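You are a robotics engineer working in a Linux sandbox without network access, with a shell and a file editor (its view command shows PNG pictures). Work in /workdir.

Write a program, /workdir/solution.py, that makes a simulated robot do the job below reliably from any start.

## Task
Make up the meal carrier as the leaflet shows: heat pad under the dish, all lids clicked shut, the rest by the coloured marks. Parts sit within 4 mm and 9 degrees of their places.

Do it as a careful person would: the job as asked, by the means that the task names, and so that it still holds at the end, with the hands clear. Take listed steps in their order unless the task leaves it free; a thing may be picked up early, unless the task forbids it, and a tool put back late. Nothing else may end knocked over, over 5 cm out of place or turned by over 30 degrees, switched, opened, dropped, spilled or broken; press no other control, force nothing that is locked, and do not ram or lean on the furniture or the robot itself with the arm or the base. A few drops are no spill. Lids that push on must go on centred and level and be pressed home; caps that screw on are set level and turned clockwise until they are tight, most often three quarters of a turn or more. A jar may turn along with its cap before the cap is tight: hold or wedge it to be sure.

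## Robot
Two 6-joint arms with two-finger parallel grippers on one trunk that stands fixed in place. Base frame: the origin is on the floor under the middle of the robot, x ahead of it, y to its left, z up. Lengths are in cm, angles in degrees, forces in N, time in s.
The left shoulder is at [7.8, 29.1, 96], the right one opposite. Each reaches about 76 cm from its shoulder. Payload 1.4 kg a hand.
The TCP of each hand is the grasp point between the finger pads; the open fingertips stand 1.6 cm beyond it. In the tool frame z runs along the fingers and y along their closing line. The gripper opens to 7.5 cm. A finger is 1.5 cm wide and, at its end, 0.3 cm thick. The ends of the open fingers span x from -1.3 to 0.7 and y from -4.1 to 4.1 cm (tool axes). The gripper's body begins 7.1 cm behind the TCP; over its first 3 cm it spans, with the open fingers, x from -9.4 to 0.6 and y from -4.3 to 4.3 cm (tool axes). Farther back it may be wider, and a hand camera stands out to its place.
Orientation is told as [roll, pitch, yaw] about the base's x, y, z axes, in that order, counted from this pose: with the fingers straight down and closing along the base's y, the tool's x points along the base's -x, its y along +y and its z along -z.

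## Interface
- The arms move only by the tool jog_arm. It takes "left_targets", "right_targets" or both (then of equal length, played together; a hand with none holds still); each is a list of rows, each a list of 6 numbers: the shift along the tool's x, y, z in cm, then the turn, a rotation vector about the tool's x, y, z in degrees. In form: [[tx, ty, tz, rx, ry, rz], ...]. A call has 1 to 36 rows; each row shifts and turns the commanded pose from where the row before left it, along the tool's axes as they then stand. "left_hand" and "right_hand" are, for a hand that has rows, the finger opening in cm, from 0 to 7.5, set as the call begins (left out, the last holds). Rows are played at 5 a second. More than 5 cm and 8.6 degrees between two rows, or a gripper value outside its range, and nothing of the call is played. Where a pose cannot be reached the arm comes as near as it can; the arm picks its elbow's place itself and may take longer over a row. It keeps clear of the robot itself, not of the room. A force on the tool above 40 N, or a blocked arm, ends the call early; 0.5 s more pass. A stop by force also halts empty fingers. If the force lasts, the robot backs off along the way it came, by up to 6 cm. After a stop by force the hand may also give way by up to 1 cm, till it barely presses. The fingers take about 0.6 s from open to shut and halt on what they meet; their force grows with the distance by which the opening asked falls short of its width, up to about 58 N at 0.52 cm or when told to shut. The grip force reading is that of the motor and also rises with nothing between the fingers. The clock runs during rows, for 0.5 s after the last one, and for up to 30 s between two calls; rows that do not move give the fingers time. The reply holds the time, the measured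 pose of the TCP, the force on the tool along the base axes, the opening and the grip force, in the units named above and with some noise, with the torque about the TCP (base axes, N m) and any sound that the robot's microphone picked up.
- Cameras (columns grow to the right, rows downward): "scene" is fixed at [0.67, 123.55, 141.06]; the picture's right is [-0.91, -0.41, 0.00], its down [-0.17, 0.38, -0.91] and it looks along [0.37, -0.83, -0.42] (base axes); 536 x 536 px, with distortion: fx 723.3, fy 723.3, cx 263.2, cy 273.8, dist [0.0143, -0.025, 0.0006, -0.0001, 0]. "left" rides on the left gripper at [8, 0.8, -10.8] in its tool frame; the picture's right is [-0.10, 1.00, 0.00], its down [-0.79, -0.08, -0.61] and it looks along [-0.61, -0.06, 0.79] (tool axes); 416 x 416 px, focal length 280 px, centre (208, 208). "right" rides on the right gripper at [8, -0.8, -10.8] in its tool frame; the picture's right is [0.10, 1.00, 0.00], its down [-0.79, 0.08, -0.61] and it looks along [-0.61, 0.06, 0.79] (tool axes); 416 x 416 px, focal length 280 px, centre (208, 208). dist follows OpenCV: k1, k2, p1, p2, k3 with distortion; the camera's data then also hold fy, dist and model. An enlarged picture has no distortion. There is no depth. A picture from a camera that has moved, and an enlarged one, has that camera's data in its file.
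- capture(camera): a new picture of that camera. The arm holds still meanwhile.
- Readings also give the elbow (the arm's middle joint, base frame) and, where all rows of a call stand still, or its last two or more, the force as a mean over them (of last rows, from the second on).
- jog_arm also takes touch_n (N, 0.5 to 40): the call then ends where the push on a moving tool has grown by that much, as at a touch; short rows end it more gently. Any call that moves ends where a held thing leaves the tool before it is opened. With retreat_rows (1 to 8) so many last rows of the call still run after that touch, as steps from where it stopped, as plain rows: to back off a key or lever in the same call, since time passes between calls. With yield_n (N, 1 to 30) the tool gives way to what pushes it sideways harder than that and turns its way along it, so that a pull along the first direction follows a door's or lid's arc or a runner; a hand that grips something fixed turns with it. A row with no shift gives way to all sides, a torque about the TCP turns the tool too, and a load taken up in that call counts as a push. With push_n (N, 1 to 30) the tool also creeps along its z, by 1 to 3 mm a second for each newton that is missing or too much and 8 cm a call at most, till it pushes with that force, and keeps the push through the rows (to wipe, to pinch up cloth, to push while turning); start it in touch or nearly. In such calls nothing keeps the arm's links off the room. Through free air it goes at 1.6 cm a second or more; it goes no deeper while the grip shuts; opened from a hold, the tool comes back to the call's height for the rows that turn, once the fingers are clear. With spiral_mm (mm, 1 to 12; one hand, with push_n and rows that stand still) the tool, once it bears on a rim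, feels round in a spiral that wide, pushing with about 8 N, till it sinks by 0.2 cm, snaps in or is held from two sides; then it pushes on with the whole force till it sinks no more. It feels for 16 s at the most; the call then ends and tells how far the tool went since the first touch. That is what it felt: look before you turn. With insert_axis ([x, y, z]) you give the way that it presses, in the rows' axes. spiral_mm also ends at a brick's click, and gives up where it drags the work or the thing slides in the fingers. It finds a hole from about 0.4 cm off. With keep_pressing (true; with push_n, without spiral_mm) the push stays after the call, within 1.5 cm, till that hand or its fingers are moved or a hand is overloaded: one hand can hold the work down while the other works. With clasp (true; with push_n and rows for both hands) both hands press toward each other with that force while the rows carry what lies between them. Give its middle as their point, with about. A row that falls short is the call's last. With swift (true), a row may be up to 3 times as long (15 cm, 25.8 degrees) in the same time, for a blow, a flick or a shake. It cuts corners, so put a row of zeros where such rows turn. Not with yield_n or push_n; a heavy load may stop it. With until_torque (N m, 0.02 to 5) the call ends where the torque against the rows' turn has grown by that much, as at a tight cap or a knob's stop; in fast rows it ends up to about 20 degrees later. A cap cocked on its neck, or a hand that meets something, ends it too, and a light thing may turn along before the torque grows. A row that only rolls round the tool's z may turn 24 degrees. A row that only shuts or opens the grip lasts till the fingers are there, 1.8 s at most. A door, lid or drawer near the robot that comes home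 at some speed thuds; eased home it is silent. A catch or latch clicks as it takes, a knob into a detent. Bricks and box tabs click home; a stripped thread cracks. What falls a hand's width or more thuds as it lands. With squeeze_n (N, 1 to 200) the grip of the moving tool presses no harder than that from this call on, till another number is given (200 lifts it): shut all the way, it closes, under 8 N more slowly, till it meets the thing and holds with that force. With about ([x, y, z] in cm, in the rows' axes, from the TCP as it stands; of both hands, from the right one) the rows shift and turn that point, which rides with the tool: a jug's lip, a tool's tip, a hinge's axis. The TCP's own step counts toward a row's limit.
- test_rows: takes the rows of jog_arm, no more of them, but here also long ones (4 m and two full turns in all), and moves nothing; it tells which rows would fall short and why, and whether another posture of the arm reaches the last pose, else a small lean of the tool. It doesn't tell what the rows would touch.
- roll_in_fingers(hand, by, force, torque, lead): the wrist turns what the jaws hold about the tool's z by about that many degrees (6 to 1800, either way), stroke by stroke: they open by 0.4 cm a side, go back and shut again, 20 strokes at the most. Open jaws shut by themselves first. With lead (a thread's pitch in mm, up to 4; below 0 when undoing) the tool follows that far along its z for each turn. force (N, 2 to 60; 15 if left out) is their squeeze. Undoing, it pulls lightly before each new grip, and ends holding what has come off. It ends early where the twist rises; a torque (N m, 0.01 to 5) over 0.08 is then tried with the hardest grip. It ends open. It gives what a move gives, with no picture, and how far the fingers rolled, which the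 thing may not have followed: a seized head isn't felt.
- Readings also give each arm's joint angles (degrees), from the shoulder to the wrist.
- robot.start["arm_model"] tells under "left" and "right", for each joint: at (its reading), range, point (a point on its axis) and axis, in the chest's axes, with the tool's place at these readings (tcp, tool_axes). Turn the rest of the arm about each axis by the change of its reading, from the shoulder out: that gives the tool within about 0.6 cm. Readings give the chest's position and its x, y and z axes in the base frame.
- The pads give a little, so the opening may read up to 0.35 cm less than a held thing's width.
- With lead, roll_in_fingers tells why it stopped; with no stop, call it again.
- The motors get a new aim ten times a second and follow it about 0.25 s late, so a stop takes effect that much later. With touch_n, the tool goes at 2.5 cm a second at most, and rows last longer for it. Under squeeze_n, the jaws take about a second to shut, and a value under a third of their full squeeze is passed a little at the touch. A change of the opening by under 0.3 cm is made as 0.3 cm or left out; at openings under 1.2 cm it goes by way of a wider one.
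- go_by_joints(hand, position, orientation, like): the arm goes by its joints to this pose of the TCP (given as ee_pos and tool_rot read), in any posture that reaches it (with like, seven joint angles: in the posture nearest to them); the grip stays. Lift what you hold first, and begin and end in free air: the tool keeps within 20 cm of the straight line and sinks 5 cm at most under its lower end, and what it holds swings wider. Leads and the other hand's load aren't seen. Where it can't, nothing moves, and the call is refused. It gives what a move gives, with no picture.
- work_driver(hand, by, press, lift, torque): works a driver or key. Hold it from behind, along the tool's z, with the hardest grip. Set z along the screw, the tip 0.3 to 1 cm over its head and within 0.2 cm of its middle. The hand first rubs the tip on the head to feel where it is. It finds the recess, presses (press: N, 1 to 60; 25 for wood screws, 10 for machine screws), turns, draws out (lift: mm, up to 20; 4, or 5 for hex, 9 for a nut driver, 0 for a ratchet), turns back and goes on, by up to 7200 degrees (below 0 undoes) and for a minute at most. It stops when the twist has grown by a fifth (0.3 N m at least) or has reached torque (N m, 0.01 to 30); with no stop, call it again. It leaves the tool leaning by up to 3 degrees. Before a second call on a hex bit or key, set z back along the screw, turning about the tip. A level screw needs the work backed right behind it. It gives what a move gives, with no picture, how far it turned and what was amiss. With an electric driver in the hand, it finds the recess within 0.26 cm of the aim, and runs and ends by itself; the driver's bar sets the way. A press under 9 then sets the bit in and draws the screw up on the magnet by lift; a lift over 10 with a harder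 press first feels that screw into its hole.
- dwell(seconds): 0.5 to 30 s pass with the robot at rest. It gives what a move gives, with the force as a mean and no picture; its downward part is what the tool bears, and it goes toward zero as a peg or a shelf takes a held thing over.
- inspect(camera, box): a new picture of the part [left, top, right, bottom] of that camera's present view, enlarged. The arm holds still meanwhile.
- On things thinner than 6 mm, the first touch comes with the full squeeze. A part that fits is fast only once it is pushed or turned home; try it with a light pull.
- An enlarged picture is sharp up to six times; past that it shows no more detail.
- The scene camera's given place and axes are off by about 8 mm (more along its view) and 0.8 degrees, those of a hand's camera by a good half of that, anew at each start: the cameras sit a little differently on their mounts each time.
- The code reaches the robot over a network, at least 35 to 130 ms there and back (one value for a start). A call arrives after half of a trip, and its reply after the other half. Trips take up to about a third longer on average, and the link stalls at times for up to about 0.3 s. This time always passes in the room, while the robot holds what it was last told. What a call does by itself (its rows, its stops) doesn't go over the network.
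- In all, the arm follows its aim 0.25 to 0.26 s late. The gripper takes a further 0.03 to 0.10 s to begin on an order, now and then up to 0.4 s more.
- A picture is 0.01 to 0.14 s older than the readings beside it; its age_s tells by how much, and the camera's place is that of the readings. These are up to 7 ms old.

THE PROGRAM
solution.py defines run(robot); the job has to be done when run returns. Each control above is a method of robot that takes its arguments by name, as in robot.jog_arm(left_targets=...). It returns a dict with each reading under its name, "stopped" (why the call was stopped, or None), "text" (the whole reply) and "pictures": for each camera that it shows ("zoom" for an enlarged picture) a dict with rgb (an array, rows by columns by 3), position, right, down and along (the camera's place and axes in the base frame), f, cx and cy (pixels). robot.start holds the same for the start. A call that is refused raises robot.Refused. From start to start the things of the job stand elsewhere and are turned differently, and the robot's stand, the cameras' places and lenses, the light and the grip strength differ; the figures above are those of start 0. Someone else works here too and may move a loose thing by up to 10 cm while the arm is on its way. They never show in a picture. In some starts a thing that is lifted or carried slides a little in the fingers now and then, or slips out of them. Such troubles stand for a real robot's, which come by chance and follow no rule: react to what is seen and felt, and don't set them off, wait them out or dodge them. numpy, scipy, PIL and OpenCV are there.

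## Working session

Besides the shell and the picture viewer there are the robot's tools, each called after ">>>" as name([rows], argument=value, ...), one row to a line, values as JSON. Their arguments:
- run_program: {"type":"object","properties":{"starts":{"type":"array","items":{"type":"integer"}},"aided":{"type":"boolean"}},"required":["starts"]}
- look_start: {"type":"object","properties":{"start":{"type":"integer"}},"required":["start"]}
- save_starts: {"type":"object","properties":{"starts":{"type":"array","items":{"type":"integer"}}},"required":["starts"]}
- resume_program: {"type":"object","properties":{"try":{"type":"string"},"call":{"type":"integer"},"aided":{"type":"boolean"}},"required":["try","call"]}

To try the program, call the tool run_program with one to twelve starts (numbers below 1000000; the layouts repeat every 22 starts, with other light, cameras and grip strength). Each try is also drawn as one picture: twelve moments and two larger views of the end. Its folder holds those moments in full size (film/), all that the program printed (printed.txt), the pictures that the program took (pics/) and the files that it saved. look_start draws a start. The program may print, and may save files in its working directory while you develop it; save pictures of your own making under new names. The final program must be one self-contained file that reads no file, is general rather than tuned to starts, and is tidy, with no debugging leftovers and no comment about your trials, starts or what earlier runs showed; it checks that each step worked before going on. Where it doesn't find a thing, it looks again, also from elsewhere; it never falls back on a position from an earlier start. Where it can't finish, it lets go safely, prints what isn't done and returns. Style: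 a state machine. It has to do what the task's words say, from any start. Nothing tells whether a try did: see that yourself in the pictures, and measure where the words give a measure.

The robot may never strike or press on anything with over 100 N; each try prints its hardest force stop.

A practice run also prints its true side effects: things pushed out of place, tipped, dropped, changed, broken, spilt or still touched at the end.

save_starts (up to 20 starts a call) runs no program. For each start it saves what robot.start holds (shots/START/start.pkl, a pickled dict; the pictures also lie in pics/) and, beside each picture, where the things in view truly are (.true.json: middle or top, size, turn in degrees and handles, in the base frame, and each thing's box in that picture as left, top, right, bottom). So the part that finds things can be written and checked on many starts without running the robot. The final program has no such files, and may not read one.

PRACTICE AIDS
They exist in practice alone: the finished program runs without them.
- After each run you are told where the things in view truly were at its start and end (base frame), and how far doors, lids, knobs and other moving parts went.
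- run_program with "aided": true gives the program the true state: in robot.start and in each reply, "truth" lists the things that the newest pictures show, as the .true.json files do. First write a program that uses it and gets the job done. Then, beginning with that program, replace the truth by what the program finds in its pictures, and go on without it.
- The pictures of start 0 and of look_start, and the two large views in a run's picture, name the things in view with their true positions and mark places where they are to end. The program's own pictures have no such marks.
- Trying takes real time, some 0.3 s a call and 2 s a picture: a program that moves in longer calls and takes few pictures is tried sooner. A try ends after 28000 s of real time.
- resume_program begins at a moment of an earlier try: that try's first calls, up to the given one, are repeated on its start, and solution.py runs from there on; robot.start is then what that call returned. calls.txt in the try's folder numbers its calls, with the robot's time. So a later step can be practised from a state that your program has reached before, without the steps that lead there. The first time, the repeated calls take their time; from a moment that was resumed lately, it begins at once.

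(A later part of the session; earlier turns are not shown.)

View /workdir/pics/a.png

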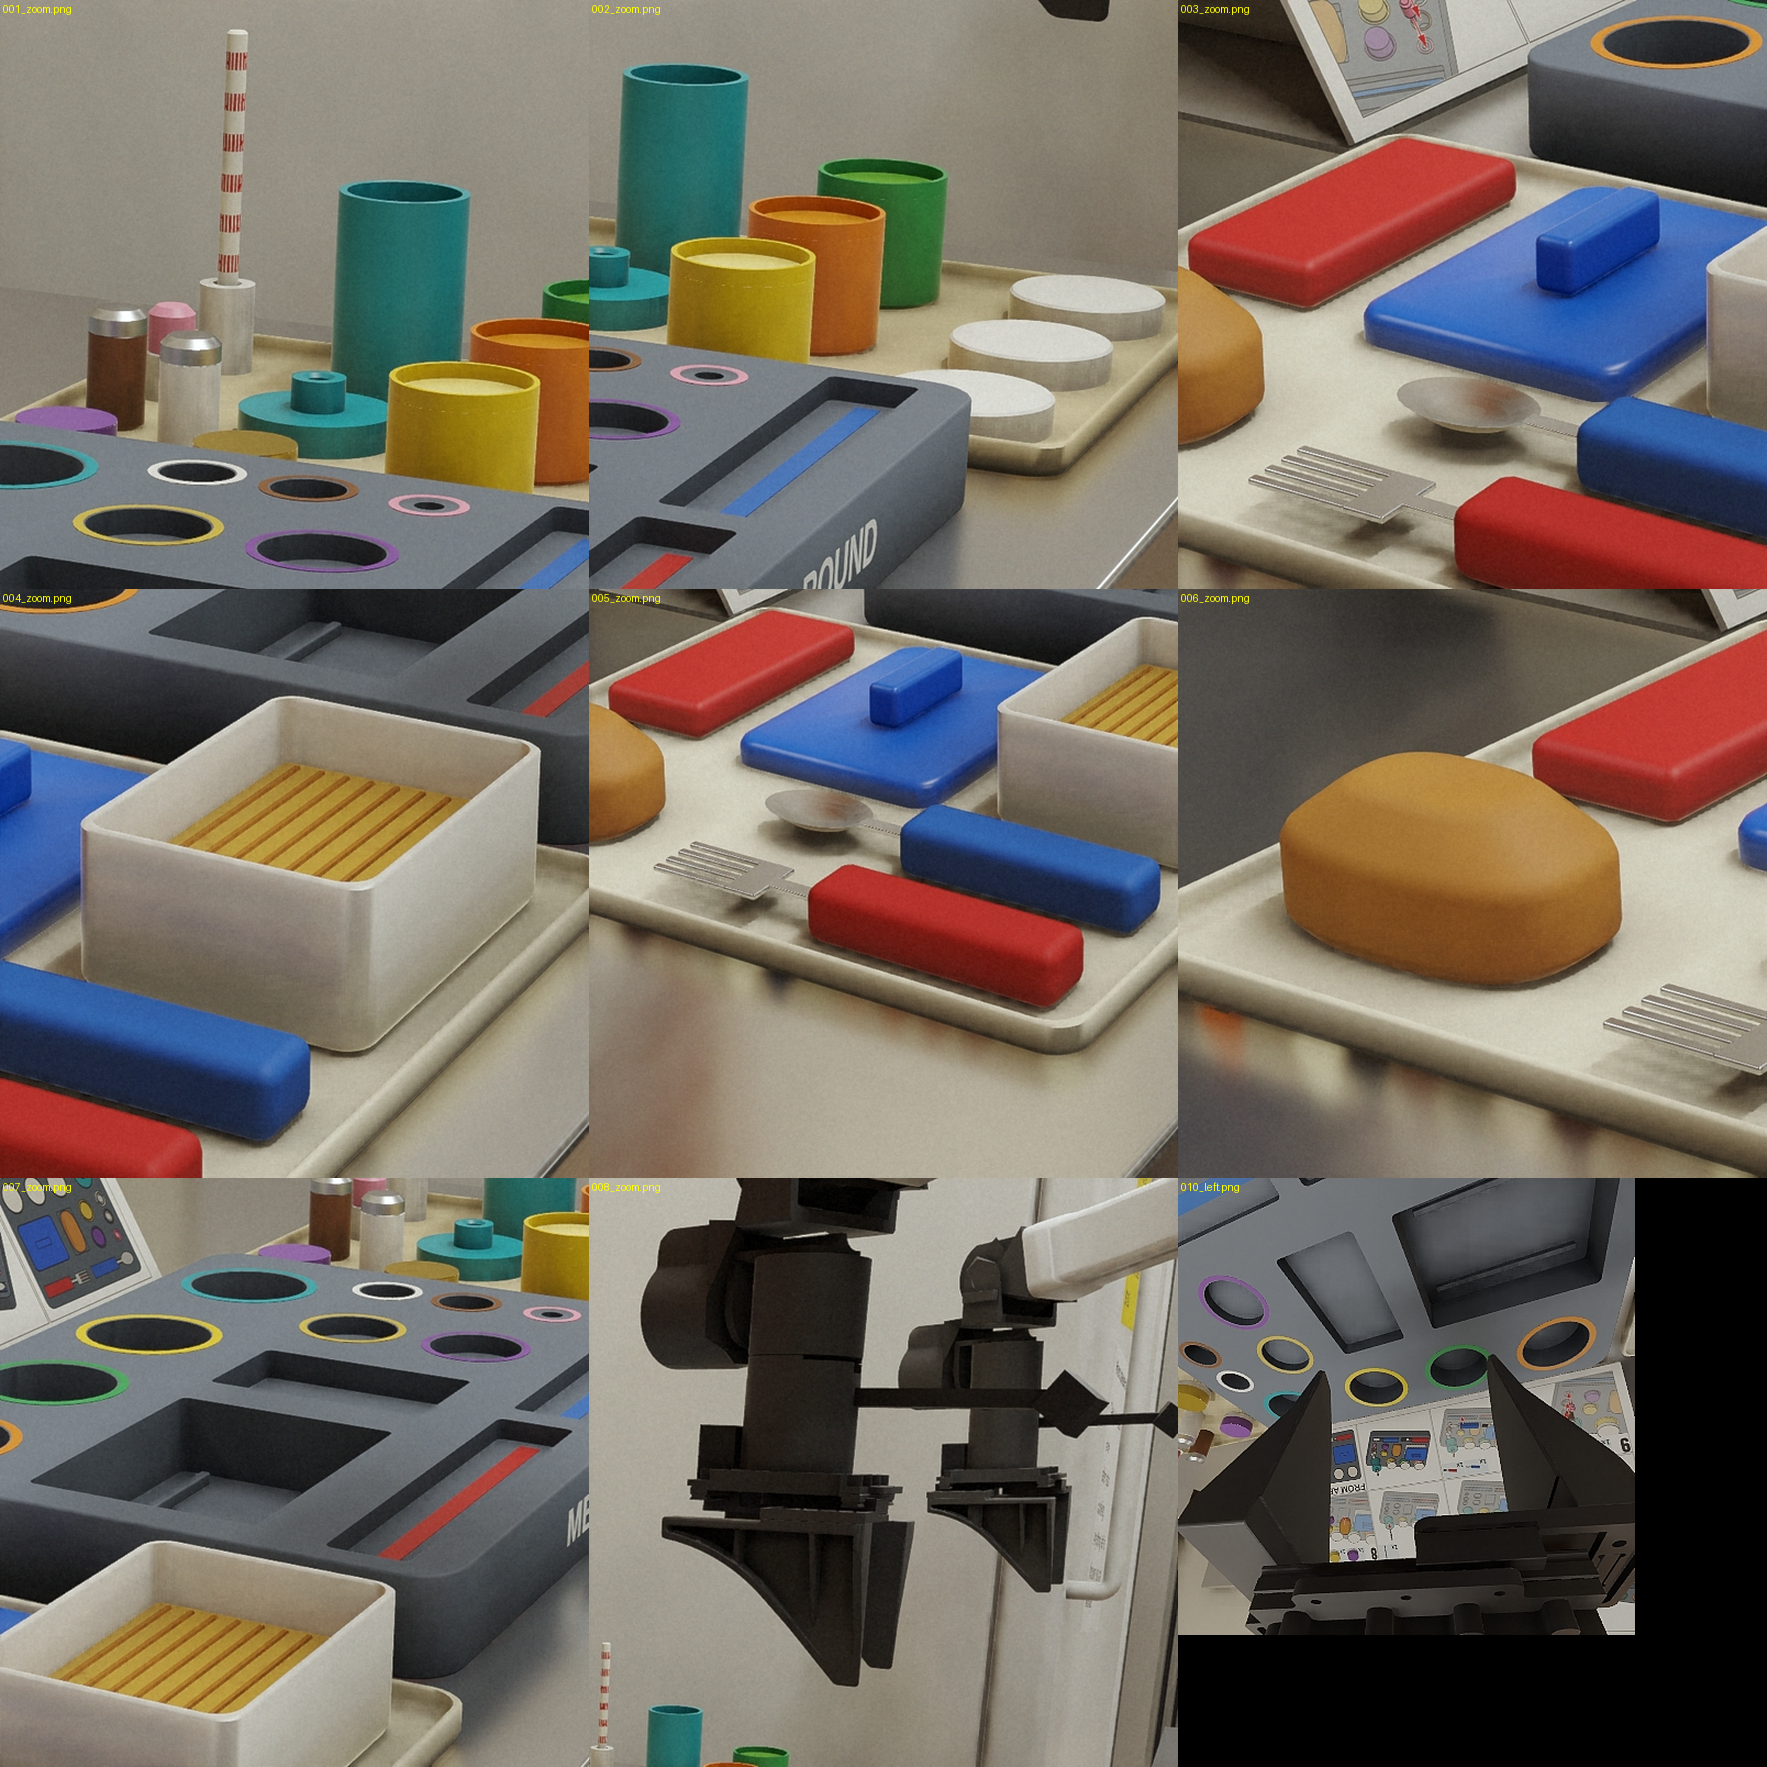

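View /workdir/pics/b.png

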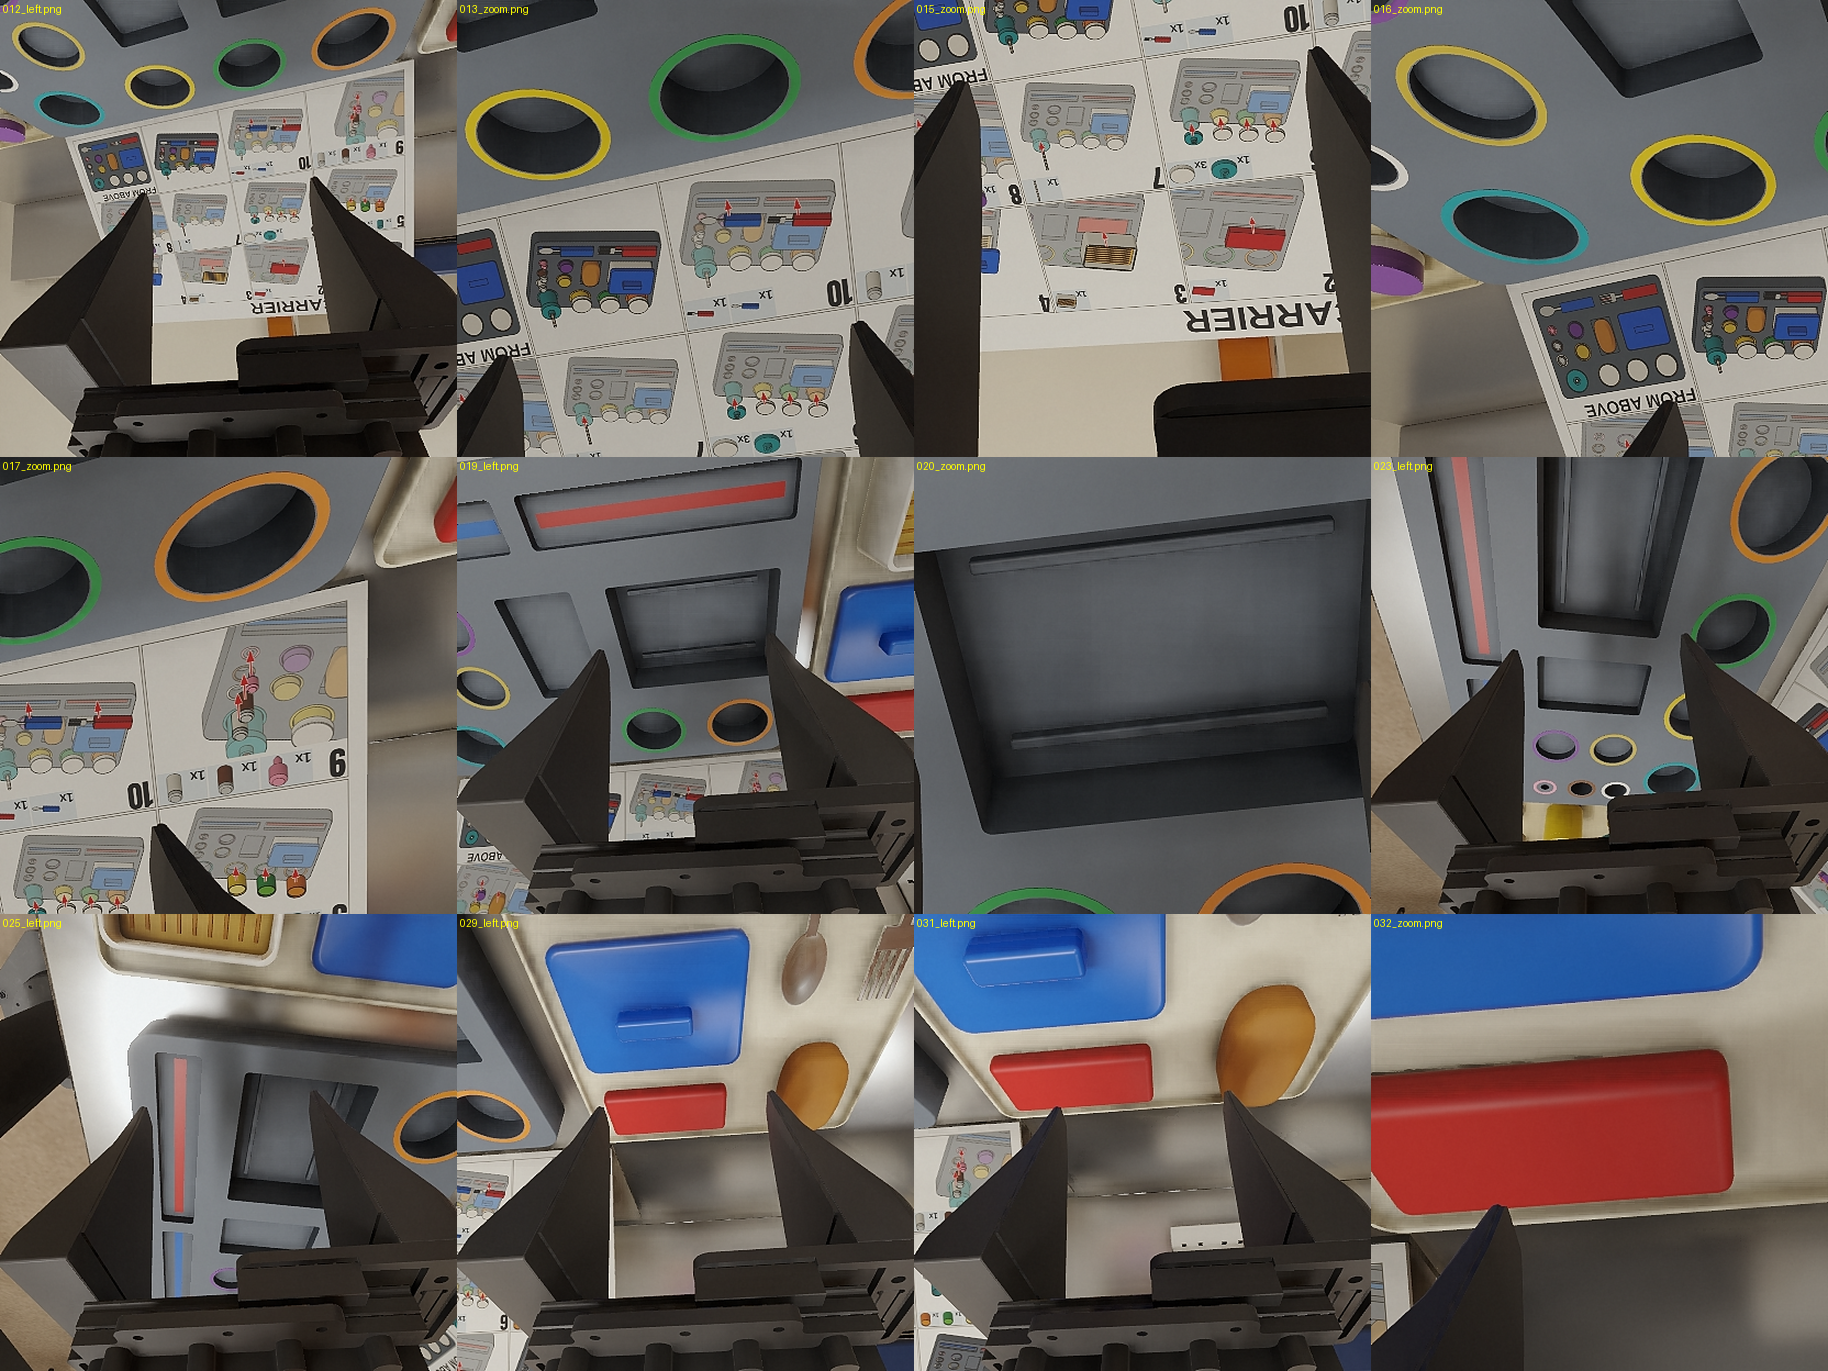

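View /workdir/pics/c.png

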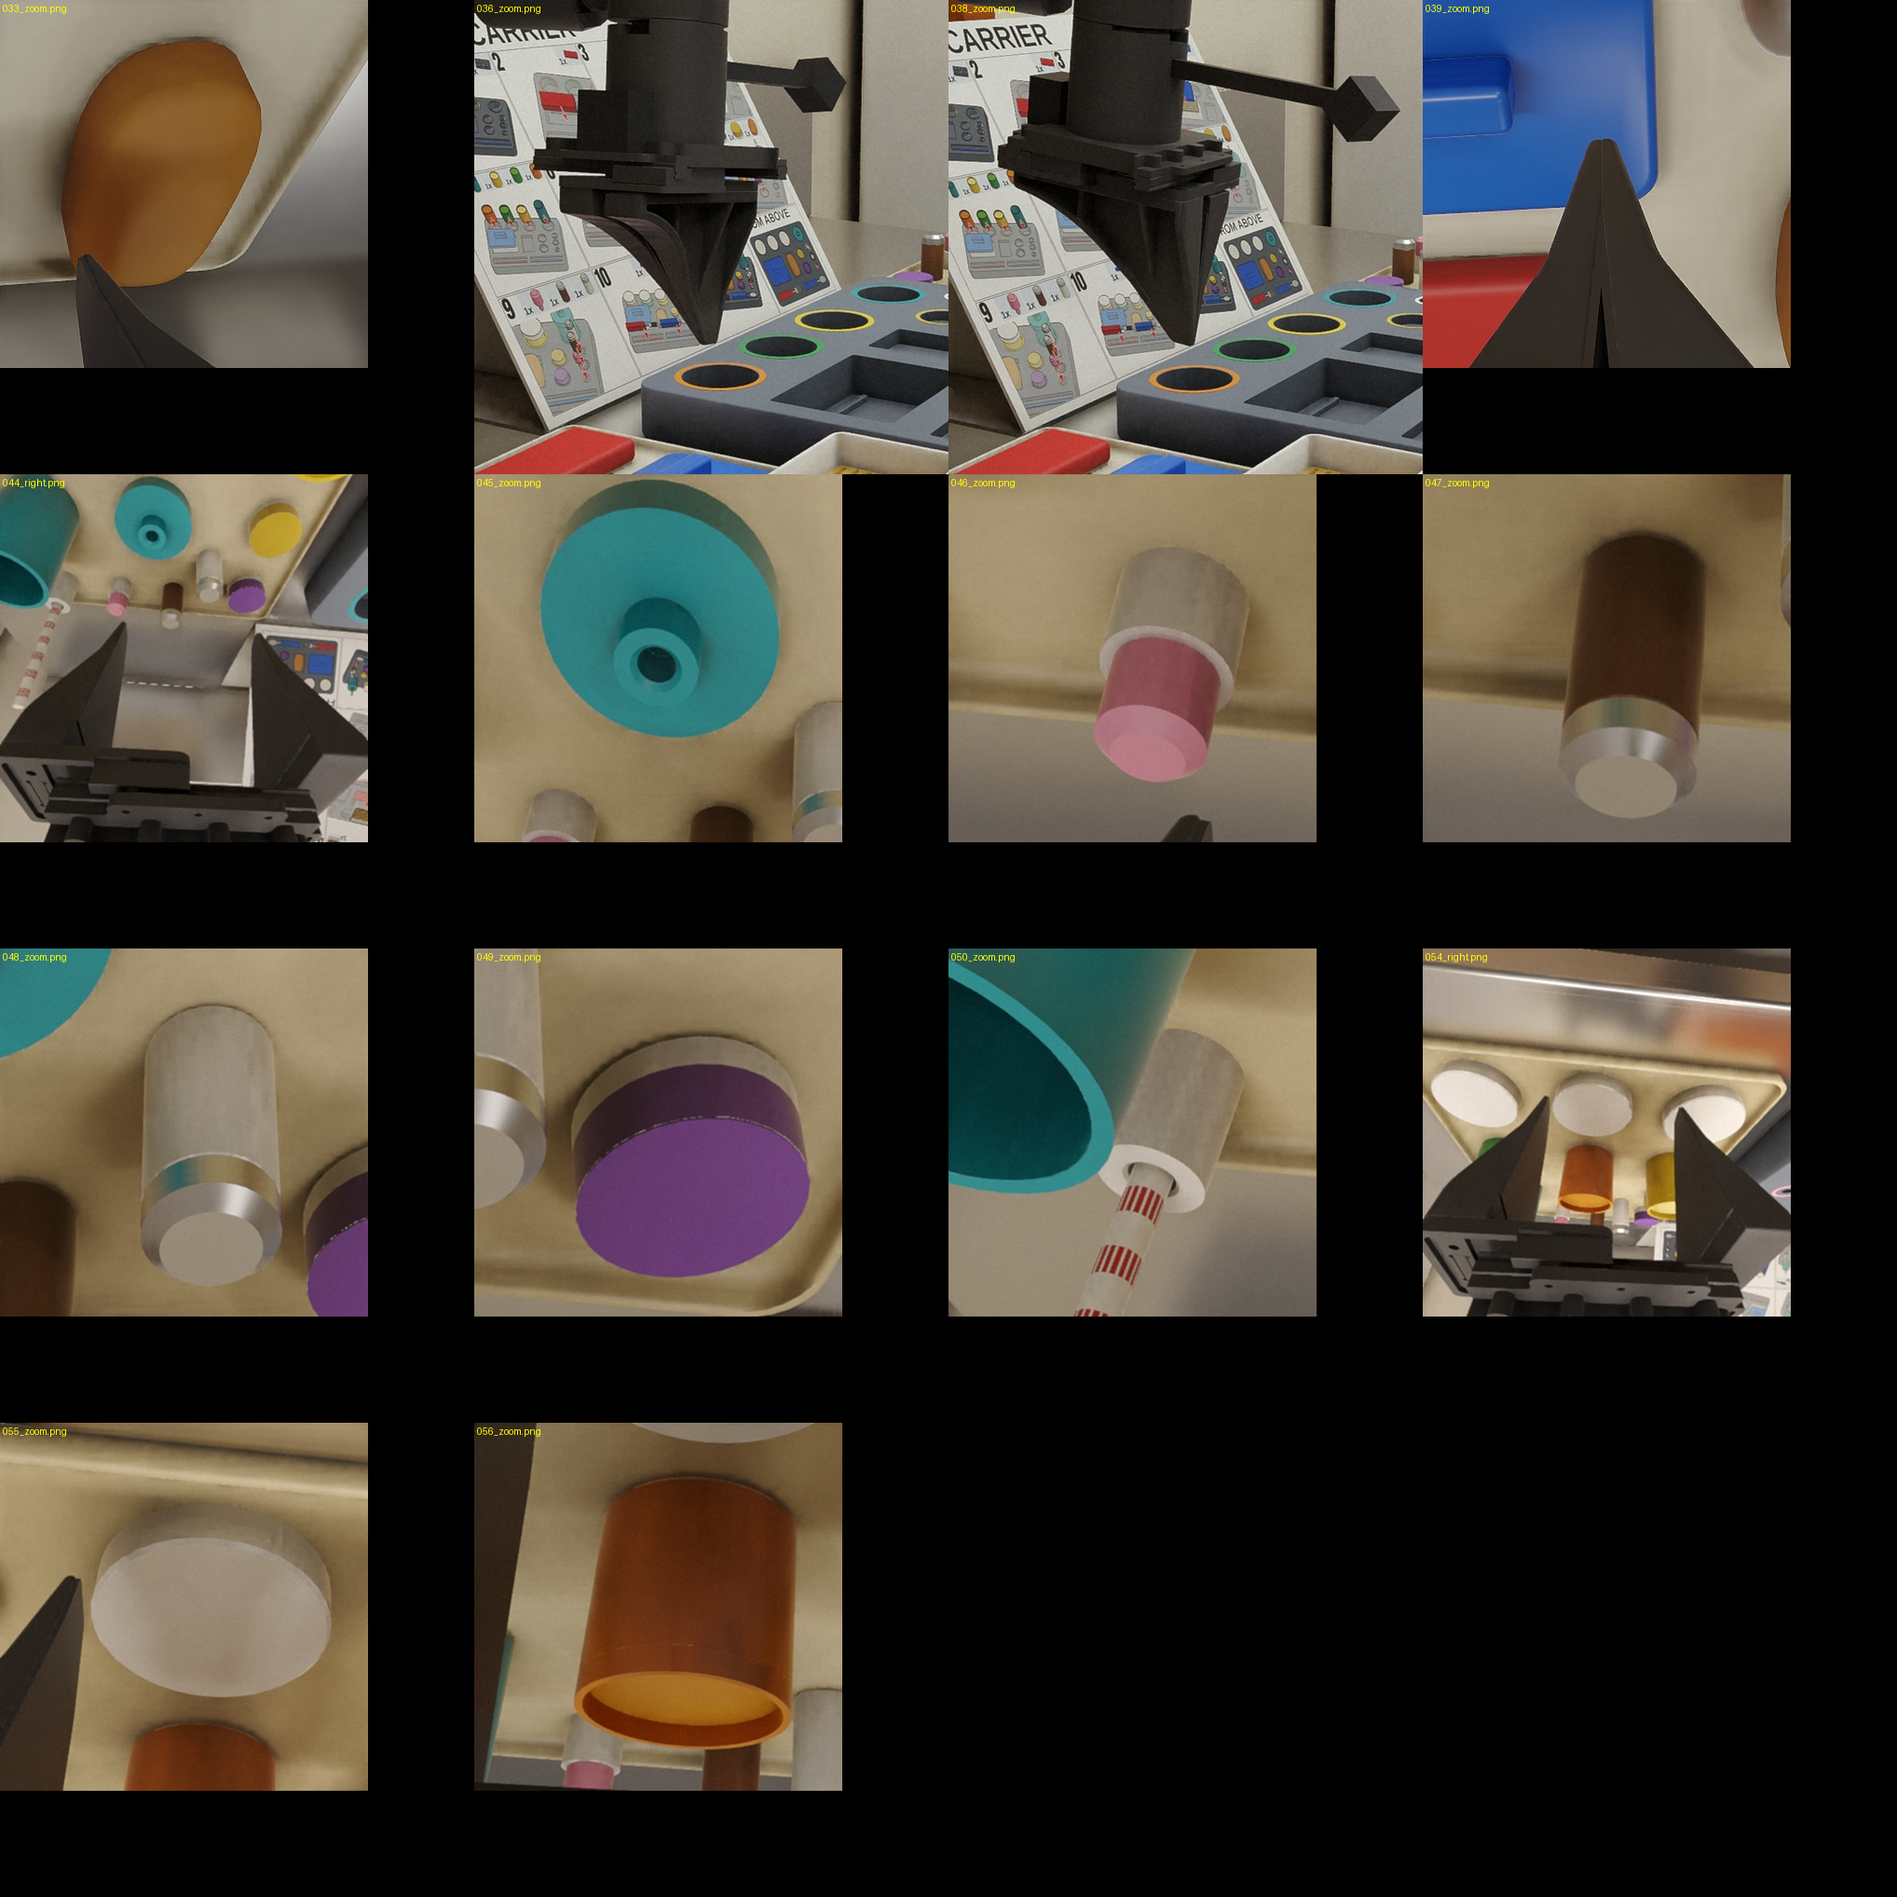

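```bash
cd /workdir; cat > vis0.py <<'E'
import numpy as np, cv2, json, glob, pickle
from scipy.spatial.transform import Rotation as Rot
np.set_printoptions(precision=2,suppress=True,linewidth=200)
def load(f):
    d=json.load(open(f.replace('.png','.json')))
    R=np.array([d['right'],d['down'],d['along']]).T
    u,_,v=np.linalg.svd(R)
    return dict(name=f,rgb=cv2.imread(f)[:,:,::-1].copy(),R=u@v,t=np.array(d['position'],float),f=d['f'],cx=d['cx'],cy=d['cy'])
def proj(v,P):
    d=(np.asarray(P)-v['t'])@v['R']
    return np.stack([v['cx']-.5+v['f']*d[...,0]/d[...,2],v['cy']-.5+v['f']*d[...,1]/d[...,2]],-1)
def rz(a):
    a=np.radians(a);return np.array([[np.cos(a),-np.sin(a),0],[np.sin(a),np.cos(a),0],[0,0,1]])
def rect(v,c,yaw,xr,yr,z,res=30):
    xs=np.arange(xr[1],xr[0],-1/res);ys=np.arange(yr[1],yr[0],-1/res)
    X,Y=np.meshgrid(xs,ys,indexing='ij')
    P=np.stack([X,Y,np.full_like(X,z)],-1)@rz(yaw).T+c
    uv=proj(v,P).astype(np.float32)
    im=cv2.remap(v['rgb'],uv[...,0],uv[...,1],cv2.INTER_CUBIC)
    for x in range(int(np.ceil(xr[0])),int(xr[1])+1):
        for y in range(int(np.ceil(yr[0])),int(yr[1])+1):
            cv2.circle(im,(int(round((yr[1]-y)*res)),int(round((xr[1]-x)*res))),2 if x%5==0 and y%5==0 else 0,(255,0,0),-1)
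    return im
def show(im,f='pics/m.png'): cv2.imwrite(f,im[:,:,::-1])
E
python3 -c "
from vis0 import *
ims=[rect(load(f),np.array([51.8,5.4,79.6]),-1,(-15,15),(-20,20),0,24) for f in ['runs/003_start0/pics/004_left.png','runs/004_start3/pics/010_left.png','runs/003_start0/pics/051_right.png','runs/004_start3/pics/019_left.png']]
show(np.vstack([np.hstack(ims[:2]),np.hstack(ims[2:])]))"
```

```text
(no output)
```

View /workdir/pics/m.png

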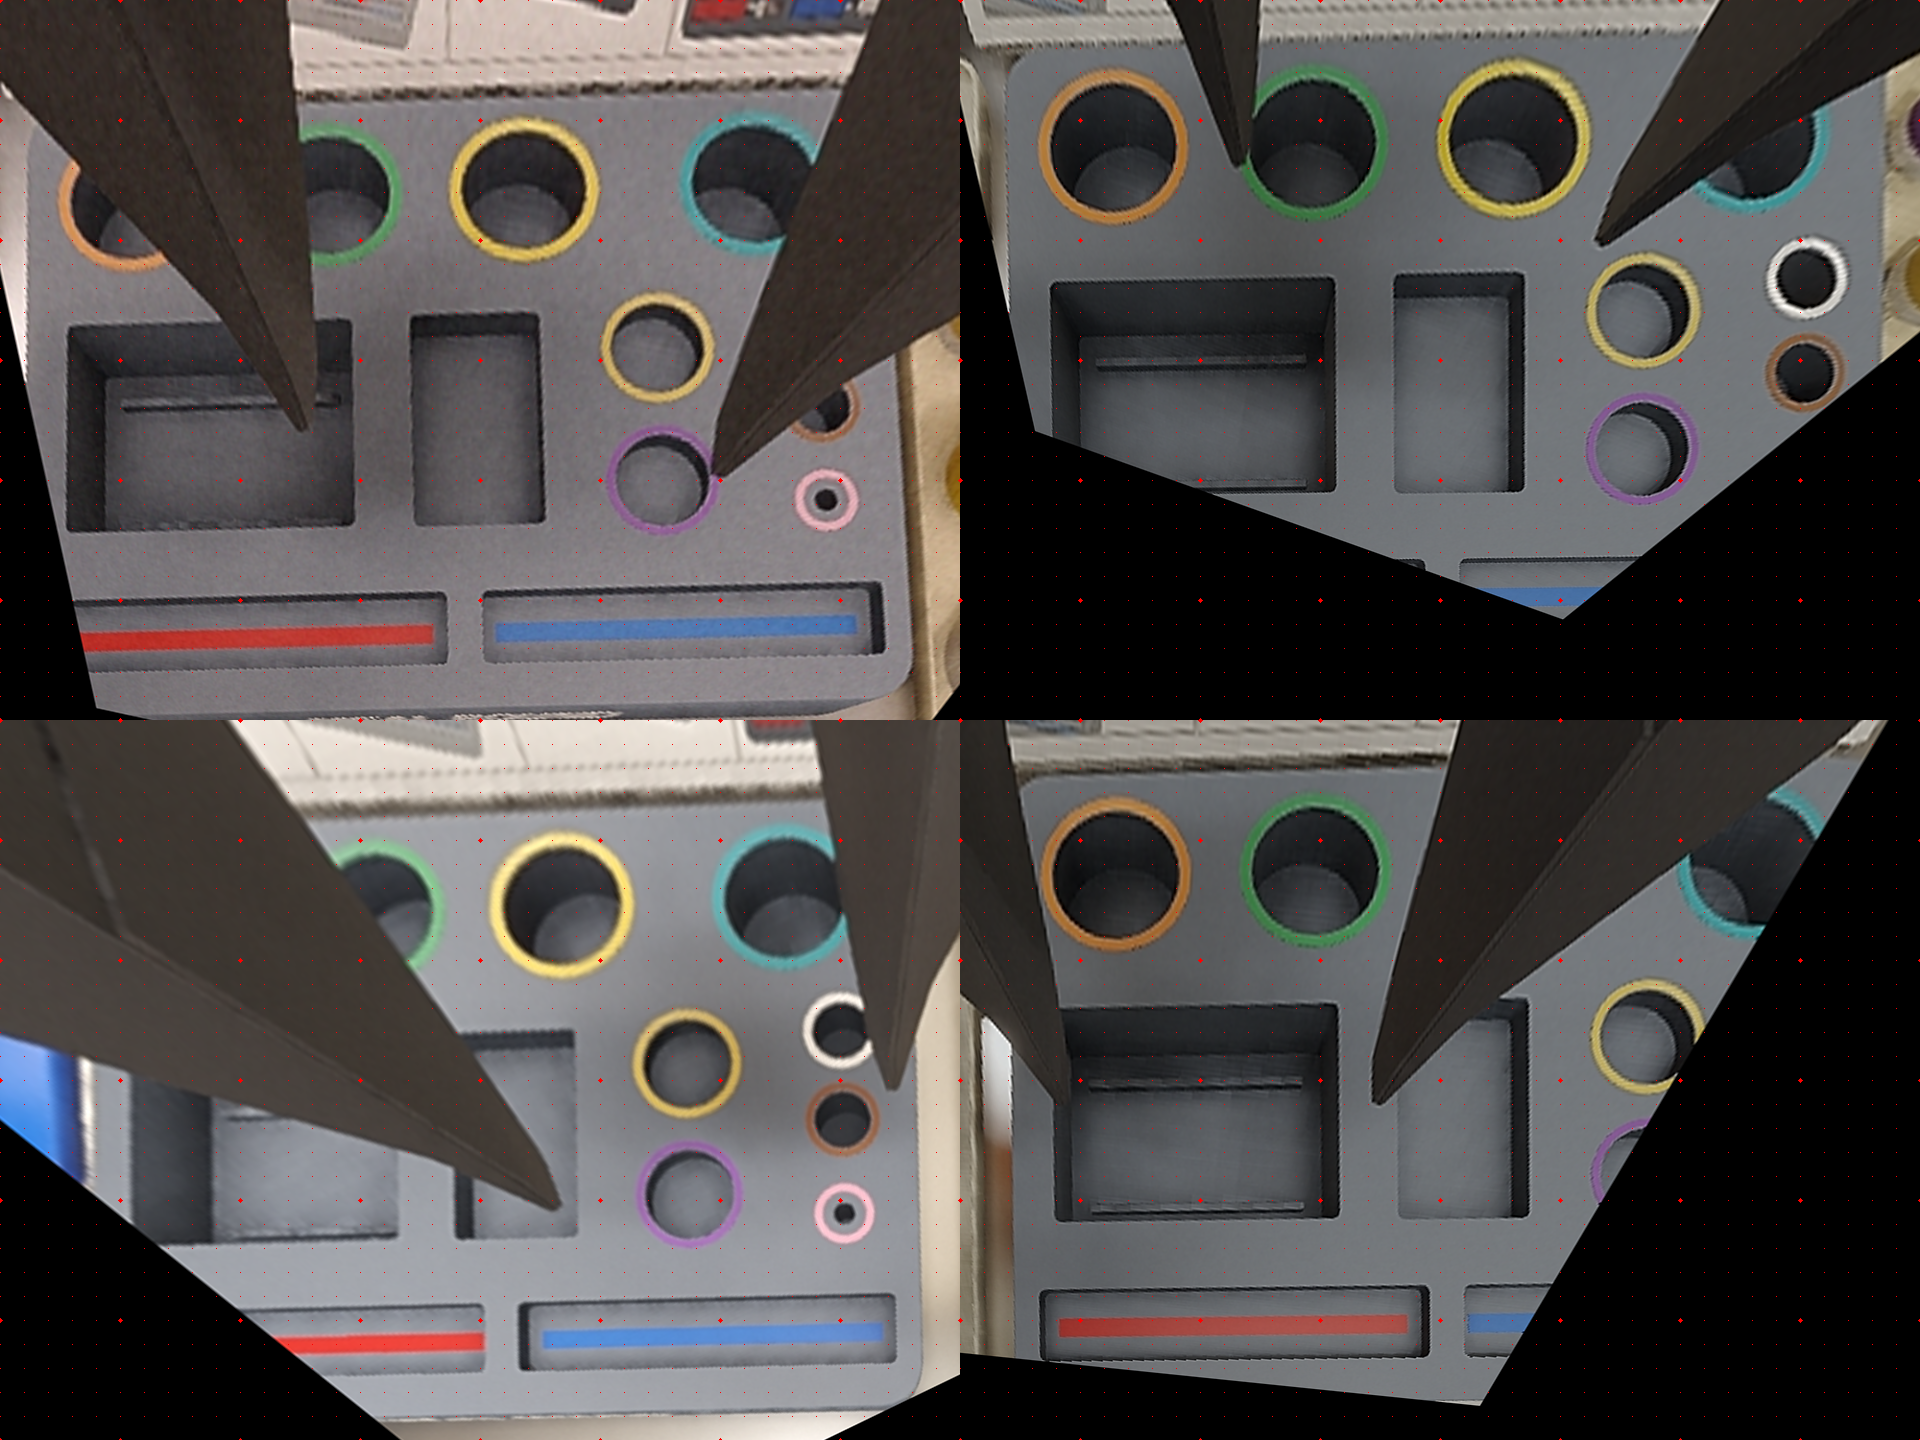

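```bash
cd /workdir; cat > ba.py <<'E'
from vis0 import *
from scipy.optimize import least_squares
from scipy.ndimage import map_coordinates, gaussian_filter1d
import scipy.sparse as sp
G=dict(soup=[8.6,13.4,2.6,3.1],pea=[8.6,5.1,2.6,3.1],cust=[8.6,-3.2,2.6,3.1],cup=[8.6,-12.9,2.6,3.1],butter=[1.7,-8.5,1.9,2.4],jam=[-4.,-8.5,1.9,2.4],
 salt=[3.,-15.2,1.25,1.7],pepper=[-1.,-15.2,1.2,1.65],peg=[-4.9,-15.2,.85,1.3],
 dish=[-1.5,10.2,4.45,5.9],roll=[-1.5,-.9,4.5,2.7],fork=[-10.2,8.6,1.45,8.1],spoon=[-10.2,-8.8,1.45,8.1],red=[-10.2,8.6,.45,7.5,-.8],blue=[-10.2,-8.8,.45,7.5,-.8])
COL=dict(soup=(215,135,60),pea=(70,160,80),cust=(225,205,60),cup=(70,165,170),butter=(215,195,95),jam=(150,85,170),salt=(235,232,228),pepper=(150,105,70),peg=(235,165,190),red=(210,60,55),blue=(70,120,200))
GREY=np.array((118,121,130.));DARK=np.array((45,46,50.))
def circ(x,y,r,n,z=0):
    a=np.arange(n)*2*np.pi/n
    N=np.stack([np.cos(a),np.sin(a),0*a],1)
    return np.array([x,y,z])+r*N,N
def box(x,y,a,b,n1,n2,z=0,m=.45):
    P=[];N=[]
    for s in (1,-1):
        for u in np.linspace(-1,1,n1): P.append([x+u*max(a-m,.15),y+s*b,z]);N.append([0,s,0])
        for u in np.linspace(-1,1,n2): P.append([x+s*a,y+u*(b-m),z]);N.append([s,0,0])
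    return np.array(P),np.array(N,float)
def model(G):
    P=[];N=[];W=[];K=[]
    def add(pn,w,k):
        P.append(pn[0]);N.append(pn[1]);W.append(np.tile(w/np.linalg.norm(w),(len(pn[0]),1)));K.extend([k]*len(pn[0]))
    for k,g in G.items():
        if k in('red','blue'): add(box(*g[:4],3,24,g[4]),GREY-COL[k],k)
        elif k in COL:
            n=int(g[3]*16)
            add(circ(g[0],g[1],g[3],48 if k in('soup','pea','cust','cup') else 32),GREY-COL[k],k+'_o')
            add(circ(g[0],g[1],g[2],48 if k in('soup','pea','cust','cup') else 32),COL[k]-(GREY if k=='peg' else DARK),k+'_i')
        else: add(box(*g,*((4,24) if k in('fork','spoon') else (14,14))),GREY-DARK,k)
    return np.vstack(P),np.vstack(N),np.vstack(W),np.array(K)
def fmask(v):
    return v.get('mask')
def measure(v,P,N,W,rng):
    uv=proj(v,P);T=np.cross([0,0,1],N);t=proj(v,P+.01*T)-uv;n=np.stack([t[:,1],-t[:,0]],1);n/=np.linalg.norm(n,axis=1)[:,None]
    n*=np.sign(np.sum(n*(proj(v,P+.01*N)-uv),1))[:,None]
    s=np.arange(-rng-2,rng+2.01,.5)
    X=(uv[:,None]+s[None,:,None]*n[:,None]).astype(np.float32)
    C=cv2.remap(v['img'],X[...,0],X[...,1],cv2.INTER_LINEAR,borderValue=0)
    g=gaussian_filter1d(np.einsum('nsc,nc->ns',C,W),1.2,axis=1,order=1)*2
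    g[:,:4]=0;g[:,-4:]=0
    pk=(g>np.roll(g,1,1))&(g>=np.roll(g,-1,1))
    sc=np.where(pk,g*np.exp(-.5*(s/rng)**2),0);i=sc.argmax(1).clip(1,len(s)-2);r=np.arange(len(P))
    a,b,c=g[r,i-1],g[r,i],g[r,i+1];d=s[i]+.25*(a-c)/np.minimum(a-2*b+c,-1e-6)
    ok=(sc.max(1)>7)&(uv.min(1)>4)&(uv.max(1)<411)&(np.abs(d)<rng)&(((P-v['t'])@v['R'])[:,2]>3)
    ui=uv.round().astype(int).clip(0,415);ok&=~v['mask'][ui[:,1],ui[:,0]]
    return uv+d[:,None]*n,n,ok
def moved(v,x):
    w=dict(v);w['R']=Rot.from_rotvec(x[:3]*.05).as_matrix()@v['R'];w['t']=v['t']+x[3:6];return w
def prep(f,c=np.array([51.8,5.4,79.6]),yaw=-1):
    v=load(f);v['R0']=v['R'];v['t0']=v['t'];v['R']=rz(yaw).T@v['R'];v['t']=rz(yaw).T@(v['t']-c)
    im=v['rgb'].astype(np.float32);v['img']=im
    sm=cv2.GaussianBlur(im,(0,0),1.5)
    dark=((sm[...,0]>=sm[...,2]*1.0)&(sm.max(2)<85)&(sm.max(2)-sm.min(2)<28)).astype(np.uint8)
    dark=cv2.morphologyEx(dark,cv2.MORPH_OPEN,np.ones((3,3)));dark[400:]=1
    n,l=cv2.connectedComponents(dark);m=(l==l[410,208]).astype(np.uint8)
    m[325:]=1
    v['mask']=cv2.dilate(m,np.ones((7,7)))>0
    return v
def coarse(v,G):
    best=None
    im=v['img'];res=5
    xs=np.arange(-20,20,1/res);ys=np.arange(-25,25,1/res);X,Y=np.meshgrid(xs,ys,indexing='ij')
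    for a in (-4,-2,0,2,4):
        Pw=np.stack([X,Y,0*X],-1)@rz(a).T
        uv=proj(v,Pw).astype(np.float32);uv[((Pw-v['t'])@v['R'])[...,2]<1]=-9
        r=cv2.remap(im,uv[...,0],uv[...,1],cv2.INTER_LINEAR);r=r-cv2.GaussianBlur(r,(0,0),3)
        ch=r-r.mean(2,keepdims=True)*.8
        T=np.zeros((30*res,40*res,3),np.float32)
        for k,g in G.items():
            if k in COL and len(g)==4: cv2.circle(T,(int((g[1]+20)*res),int((g[0]+15)*res)),int((g[2]+g[3])/2*res),tuple((np.array(COL[k])-GREY).tolist()),3)
        sc=cv2.matchTemplate(ch,T,cv2.TM_CCORR);_,mx,_,loc=cv2.minMaxLoc(sc)
        if best is None or mx>best[0]: best=(mx,a,np.array([loc[1]/res-5,loc[0]/res-5,0]))
    _,a,d=best
    v['R']=rz(a).T@v['R'];v['t']=rz(a).T@v['t']-d
    return v
def fit(v,G,rngs=(8,6,4,3,2,2)):
    P,N,W,K=model(G)
    for rng in rngs:
        m,n,ok=measure(v,P,N,W,rng)
        r=least_squares(lambda x:np.r_[np.sum((proj(moved(v,x),P[ok])-m[ok])*n[ok],1),x*.3],np.zeros(6),loss='cauchy',f_scale=rng/5)
        v=moved(v,r.x)
    v['n']=int((np.abs(r.fun)<.7).sum());v['med']=np.median(np.abs(r.fun));return v
def draw(v,G,s=2):
    im=cv2.resize(v['rgb'],None,fx=s,fy=s,interpolation=cv2.INTER_CUBIC);P,N,W,K=model(G);m,n,ok=measure(v,P,N,W,2)
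    for p,o in zip(proj(v,P),ok):
        if np.abs(p).max()<1000: cv2.circle(im,tuple(((p+.5)*s-.5).round().astype(int).tolist()),1,(0,255,0) if o else (255,0,0),-1)
    return im
if __name__=='__main__':
    F=[f'runs/003_start0/pics/{i:03d}_left.png' for i in (0,2,4,6,9,11,13,16,18,20,23)]+[f'runs/003_start0/pics/{i:03d}_right.png' for i in (51,53,55,58,60,62)]+[f'runs/004_start3/pics/{i:03d}_left.png' for i in (10,12,19,23)]
    V=[fit(coarse(prep(f),G),G) for f in F]
    keys=list(G)
    for it in range(6):
        P,N,W,K=model(G);M=[measure(v,P,N,W,3 if it<3 else 2) for v in V]
        g0=np.concatenate([G[k] for k in keys]);ng=len(g0)
        def unpack(x):
            H={};i=0
            for k in keys: H[k]=x[i:i+len(G[k])];i+=len(G[k])
            return H
        def f(x):
            P=model(unpack(x[:ng]))[0]
            return np.concatenate([np.sum((proj(moved(v,x[ng+6*i:ng+6*i+6]),P[ok])-m[ok])*n[ok],1) for i,(v,(m,n,ok)) in enumerate(zip(V,M))]+[(x[:ng]-g0)*.3])
        r=least_squares(f,np.r_[g0,np.zeros(6*len(V))],loss='cauchy',f_scale=.5,max_nfev=8)
        G=unpack(r.x[:ng]);V=[moved(v,r.x[ng+6*i:ng+6*i+6]) for i,v in enumerate(V)]
        V=[fit(v,G,(5,3,2)) for v in V]
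        print(it,np.median(np.abs(r.fun)),[(v['n'],round(float(v['med']),2)) for v in V])
    for k in G: print(k,G[k])
    pickle.dump((G,V),open('ba.pkl','wb'))
    ims=[draw(v,G,1) for v in V[:20]]
    show(np.vstack([np.hstack(ims[i:i+5]) for i in range(0,20,5)]))
E
time python3 ba.py
```

```text
0 0.2286956940260345 [(609, 0.16), (604, 0.15), (679, 0.15), (603, 0.18), (507, 0.12), (461, 0.18), (525, 0.17), (362, 0.14), (528, 0.22), (189, 0.16), (45, 0.51), (703, 0.22), (497, 0.21), (688, 0.23), (681, 0.21), (645, 0.22), (661, 0.2), (620, 0.2), (467, 0.17), (460, 0.18), (563, 0.29)]
1 0.13772705834320978 [(624, 0.13), (624, 0.12), (729, 0.1), (666, 0.12), (528, 0.1), (496, 0.13), (593, 0.14), (364, 0.13), (612, 0.14), (190, 0.14), (47, 0.41), (750, 0.12), (560, 0.12), (753, 0.14), (752, 0.14), (709, 0.13), (729, 0.12), (669, 0.13), (498, 0.14), (492, 0.14), (626, 0.19)]
2 0.11365685728383554 [(619, 0.14), (616, 0.11), (719, 0.09), (656, 0.09), (513, 0.08), (500, 0.1), (591, 0.12), (364, 0.12), (609, 0.11), (179, 0.14), (46, 0.41), (738, 0.12), (563, 0.11), (745, 0.11), (742, 0.11), (698, 0.1), (723, 0.1), (672, 0.1), (507, 0.12), (497, 0.1), (641, 0.13)]
3 0.10937325085032813 [(620, 0.13), (617, 0.1), (721, 0.09), (655, 0.1), (514, 0.09), (501, 0.09), (590, 0.11), (364, 0.12), (605, 0.11), (179, 0.12), (45, 0.33), (742, 0.11), (562, 0.12), (745, 0.11), (742, 0.12), (700, 0.1), (723, 0.1), (671, 0.1), (506, 0.12), (496, 0.1), (642, 0.13)]
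4 0.10944244004161761 [(620, 0.13), (617, 0.1), (721, 0.09), (656, 0.1), (514, 0.08), (501, 0.09), (590, 0.11), (364, 0.12), (607, 0.11), (179, 0.12), (45, 0.44), (742, 0.11), (563, 0.12), (747, 0.11), (742, 0.12), (700, 0.11), (723, 0.1), (672, 0.1), (506, 0.12), (497, 0.1), (642, 0.13)]
5 0.11036478241586264 [(620, 0.13), (617, 0.1), (722, 0.09), (656, 0.1), (514, 0.08), (501, 0.09), (591, 0.11), (364, 0.12), (606, 0.11), (179, 0.13), (47, 0.36), (742, 0.11), (562, 0.12), (747, 0.11), (742, 0.12), (700, 0.1), (723, 0.1), (671, 0.1), (506, 0.12), (498, 0.1), (642, 0.14)]
soup [ 8.57 13.55  2.63  3.12]
pea [8.55 5.28 2.61 3.12]
cust [ 8.57 -3.    2.62  3.13]
cup [  8.56 -12.68   2.61   3.11]
butter [ 1.5  -8.34  1.94  2.32]
jam [-4.15 -8.35  1.92  2.31]
salt [  2.72 -15.01   1.23   1.61]
pepper [ -1.13 -15.01   1.2    1.59]
peg [ -5.15 -15.02   0.94   1.28]
dish [-1.32 10.33  4.44  5.96]
roll [-1.34 -0.77  4.52  2.71]
fork [-10.11   8.81   1.51   8.17]
spoon [-10.11 -10.62   1.5    9.83]
red [-10.11   8.81   0.4    7.57  -0.77]
blue [-10.11 -10.09   0.41   8.72  -0.74]
real	0m24.571s
user	0m31.769s
sys	0m0.559s
```

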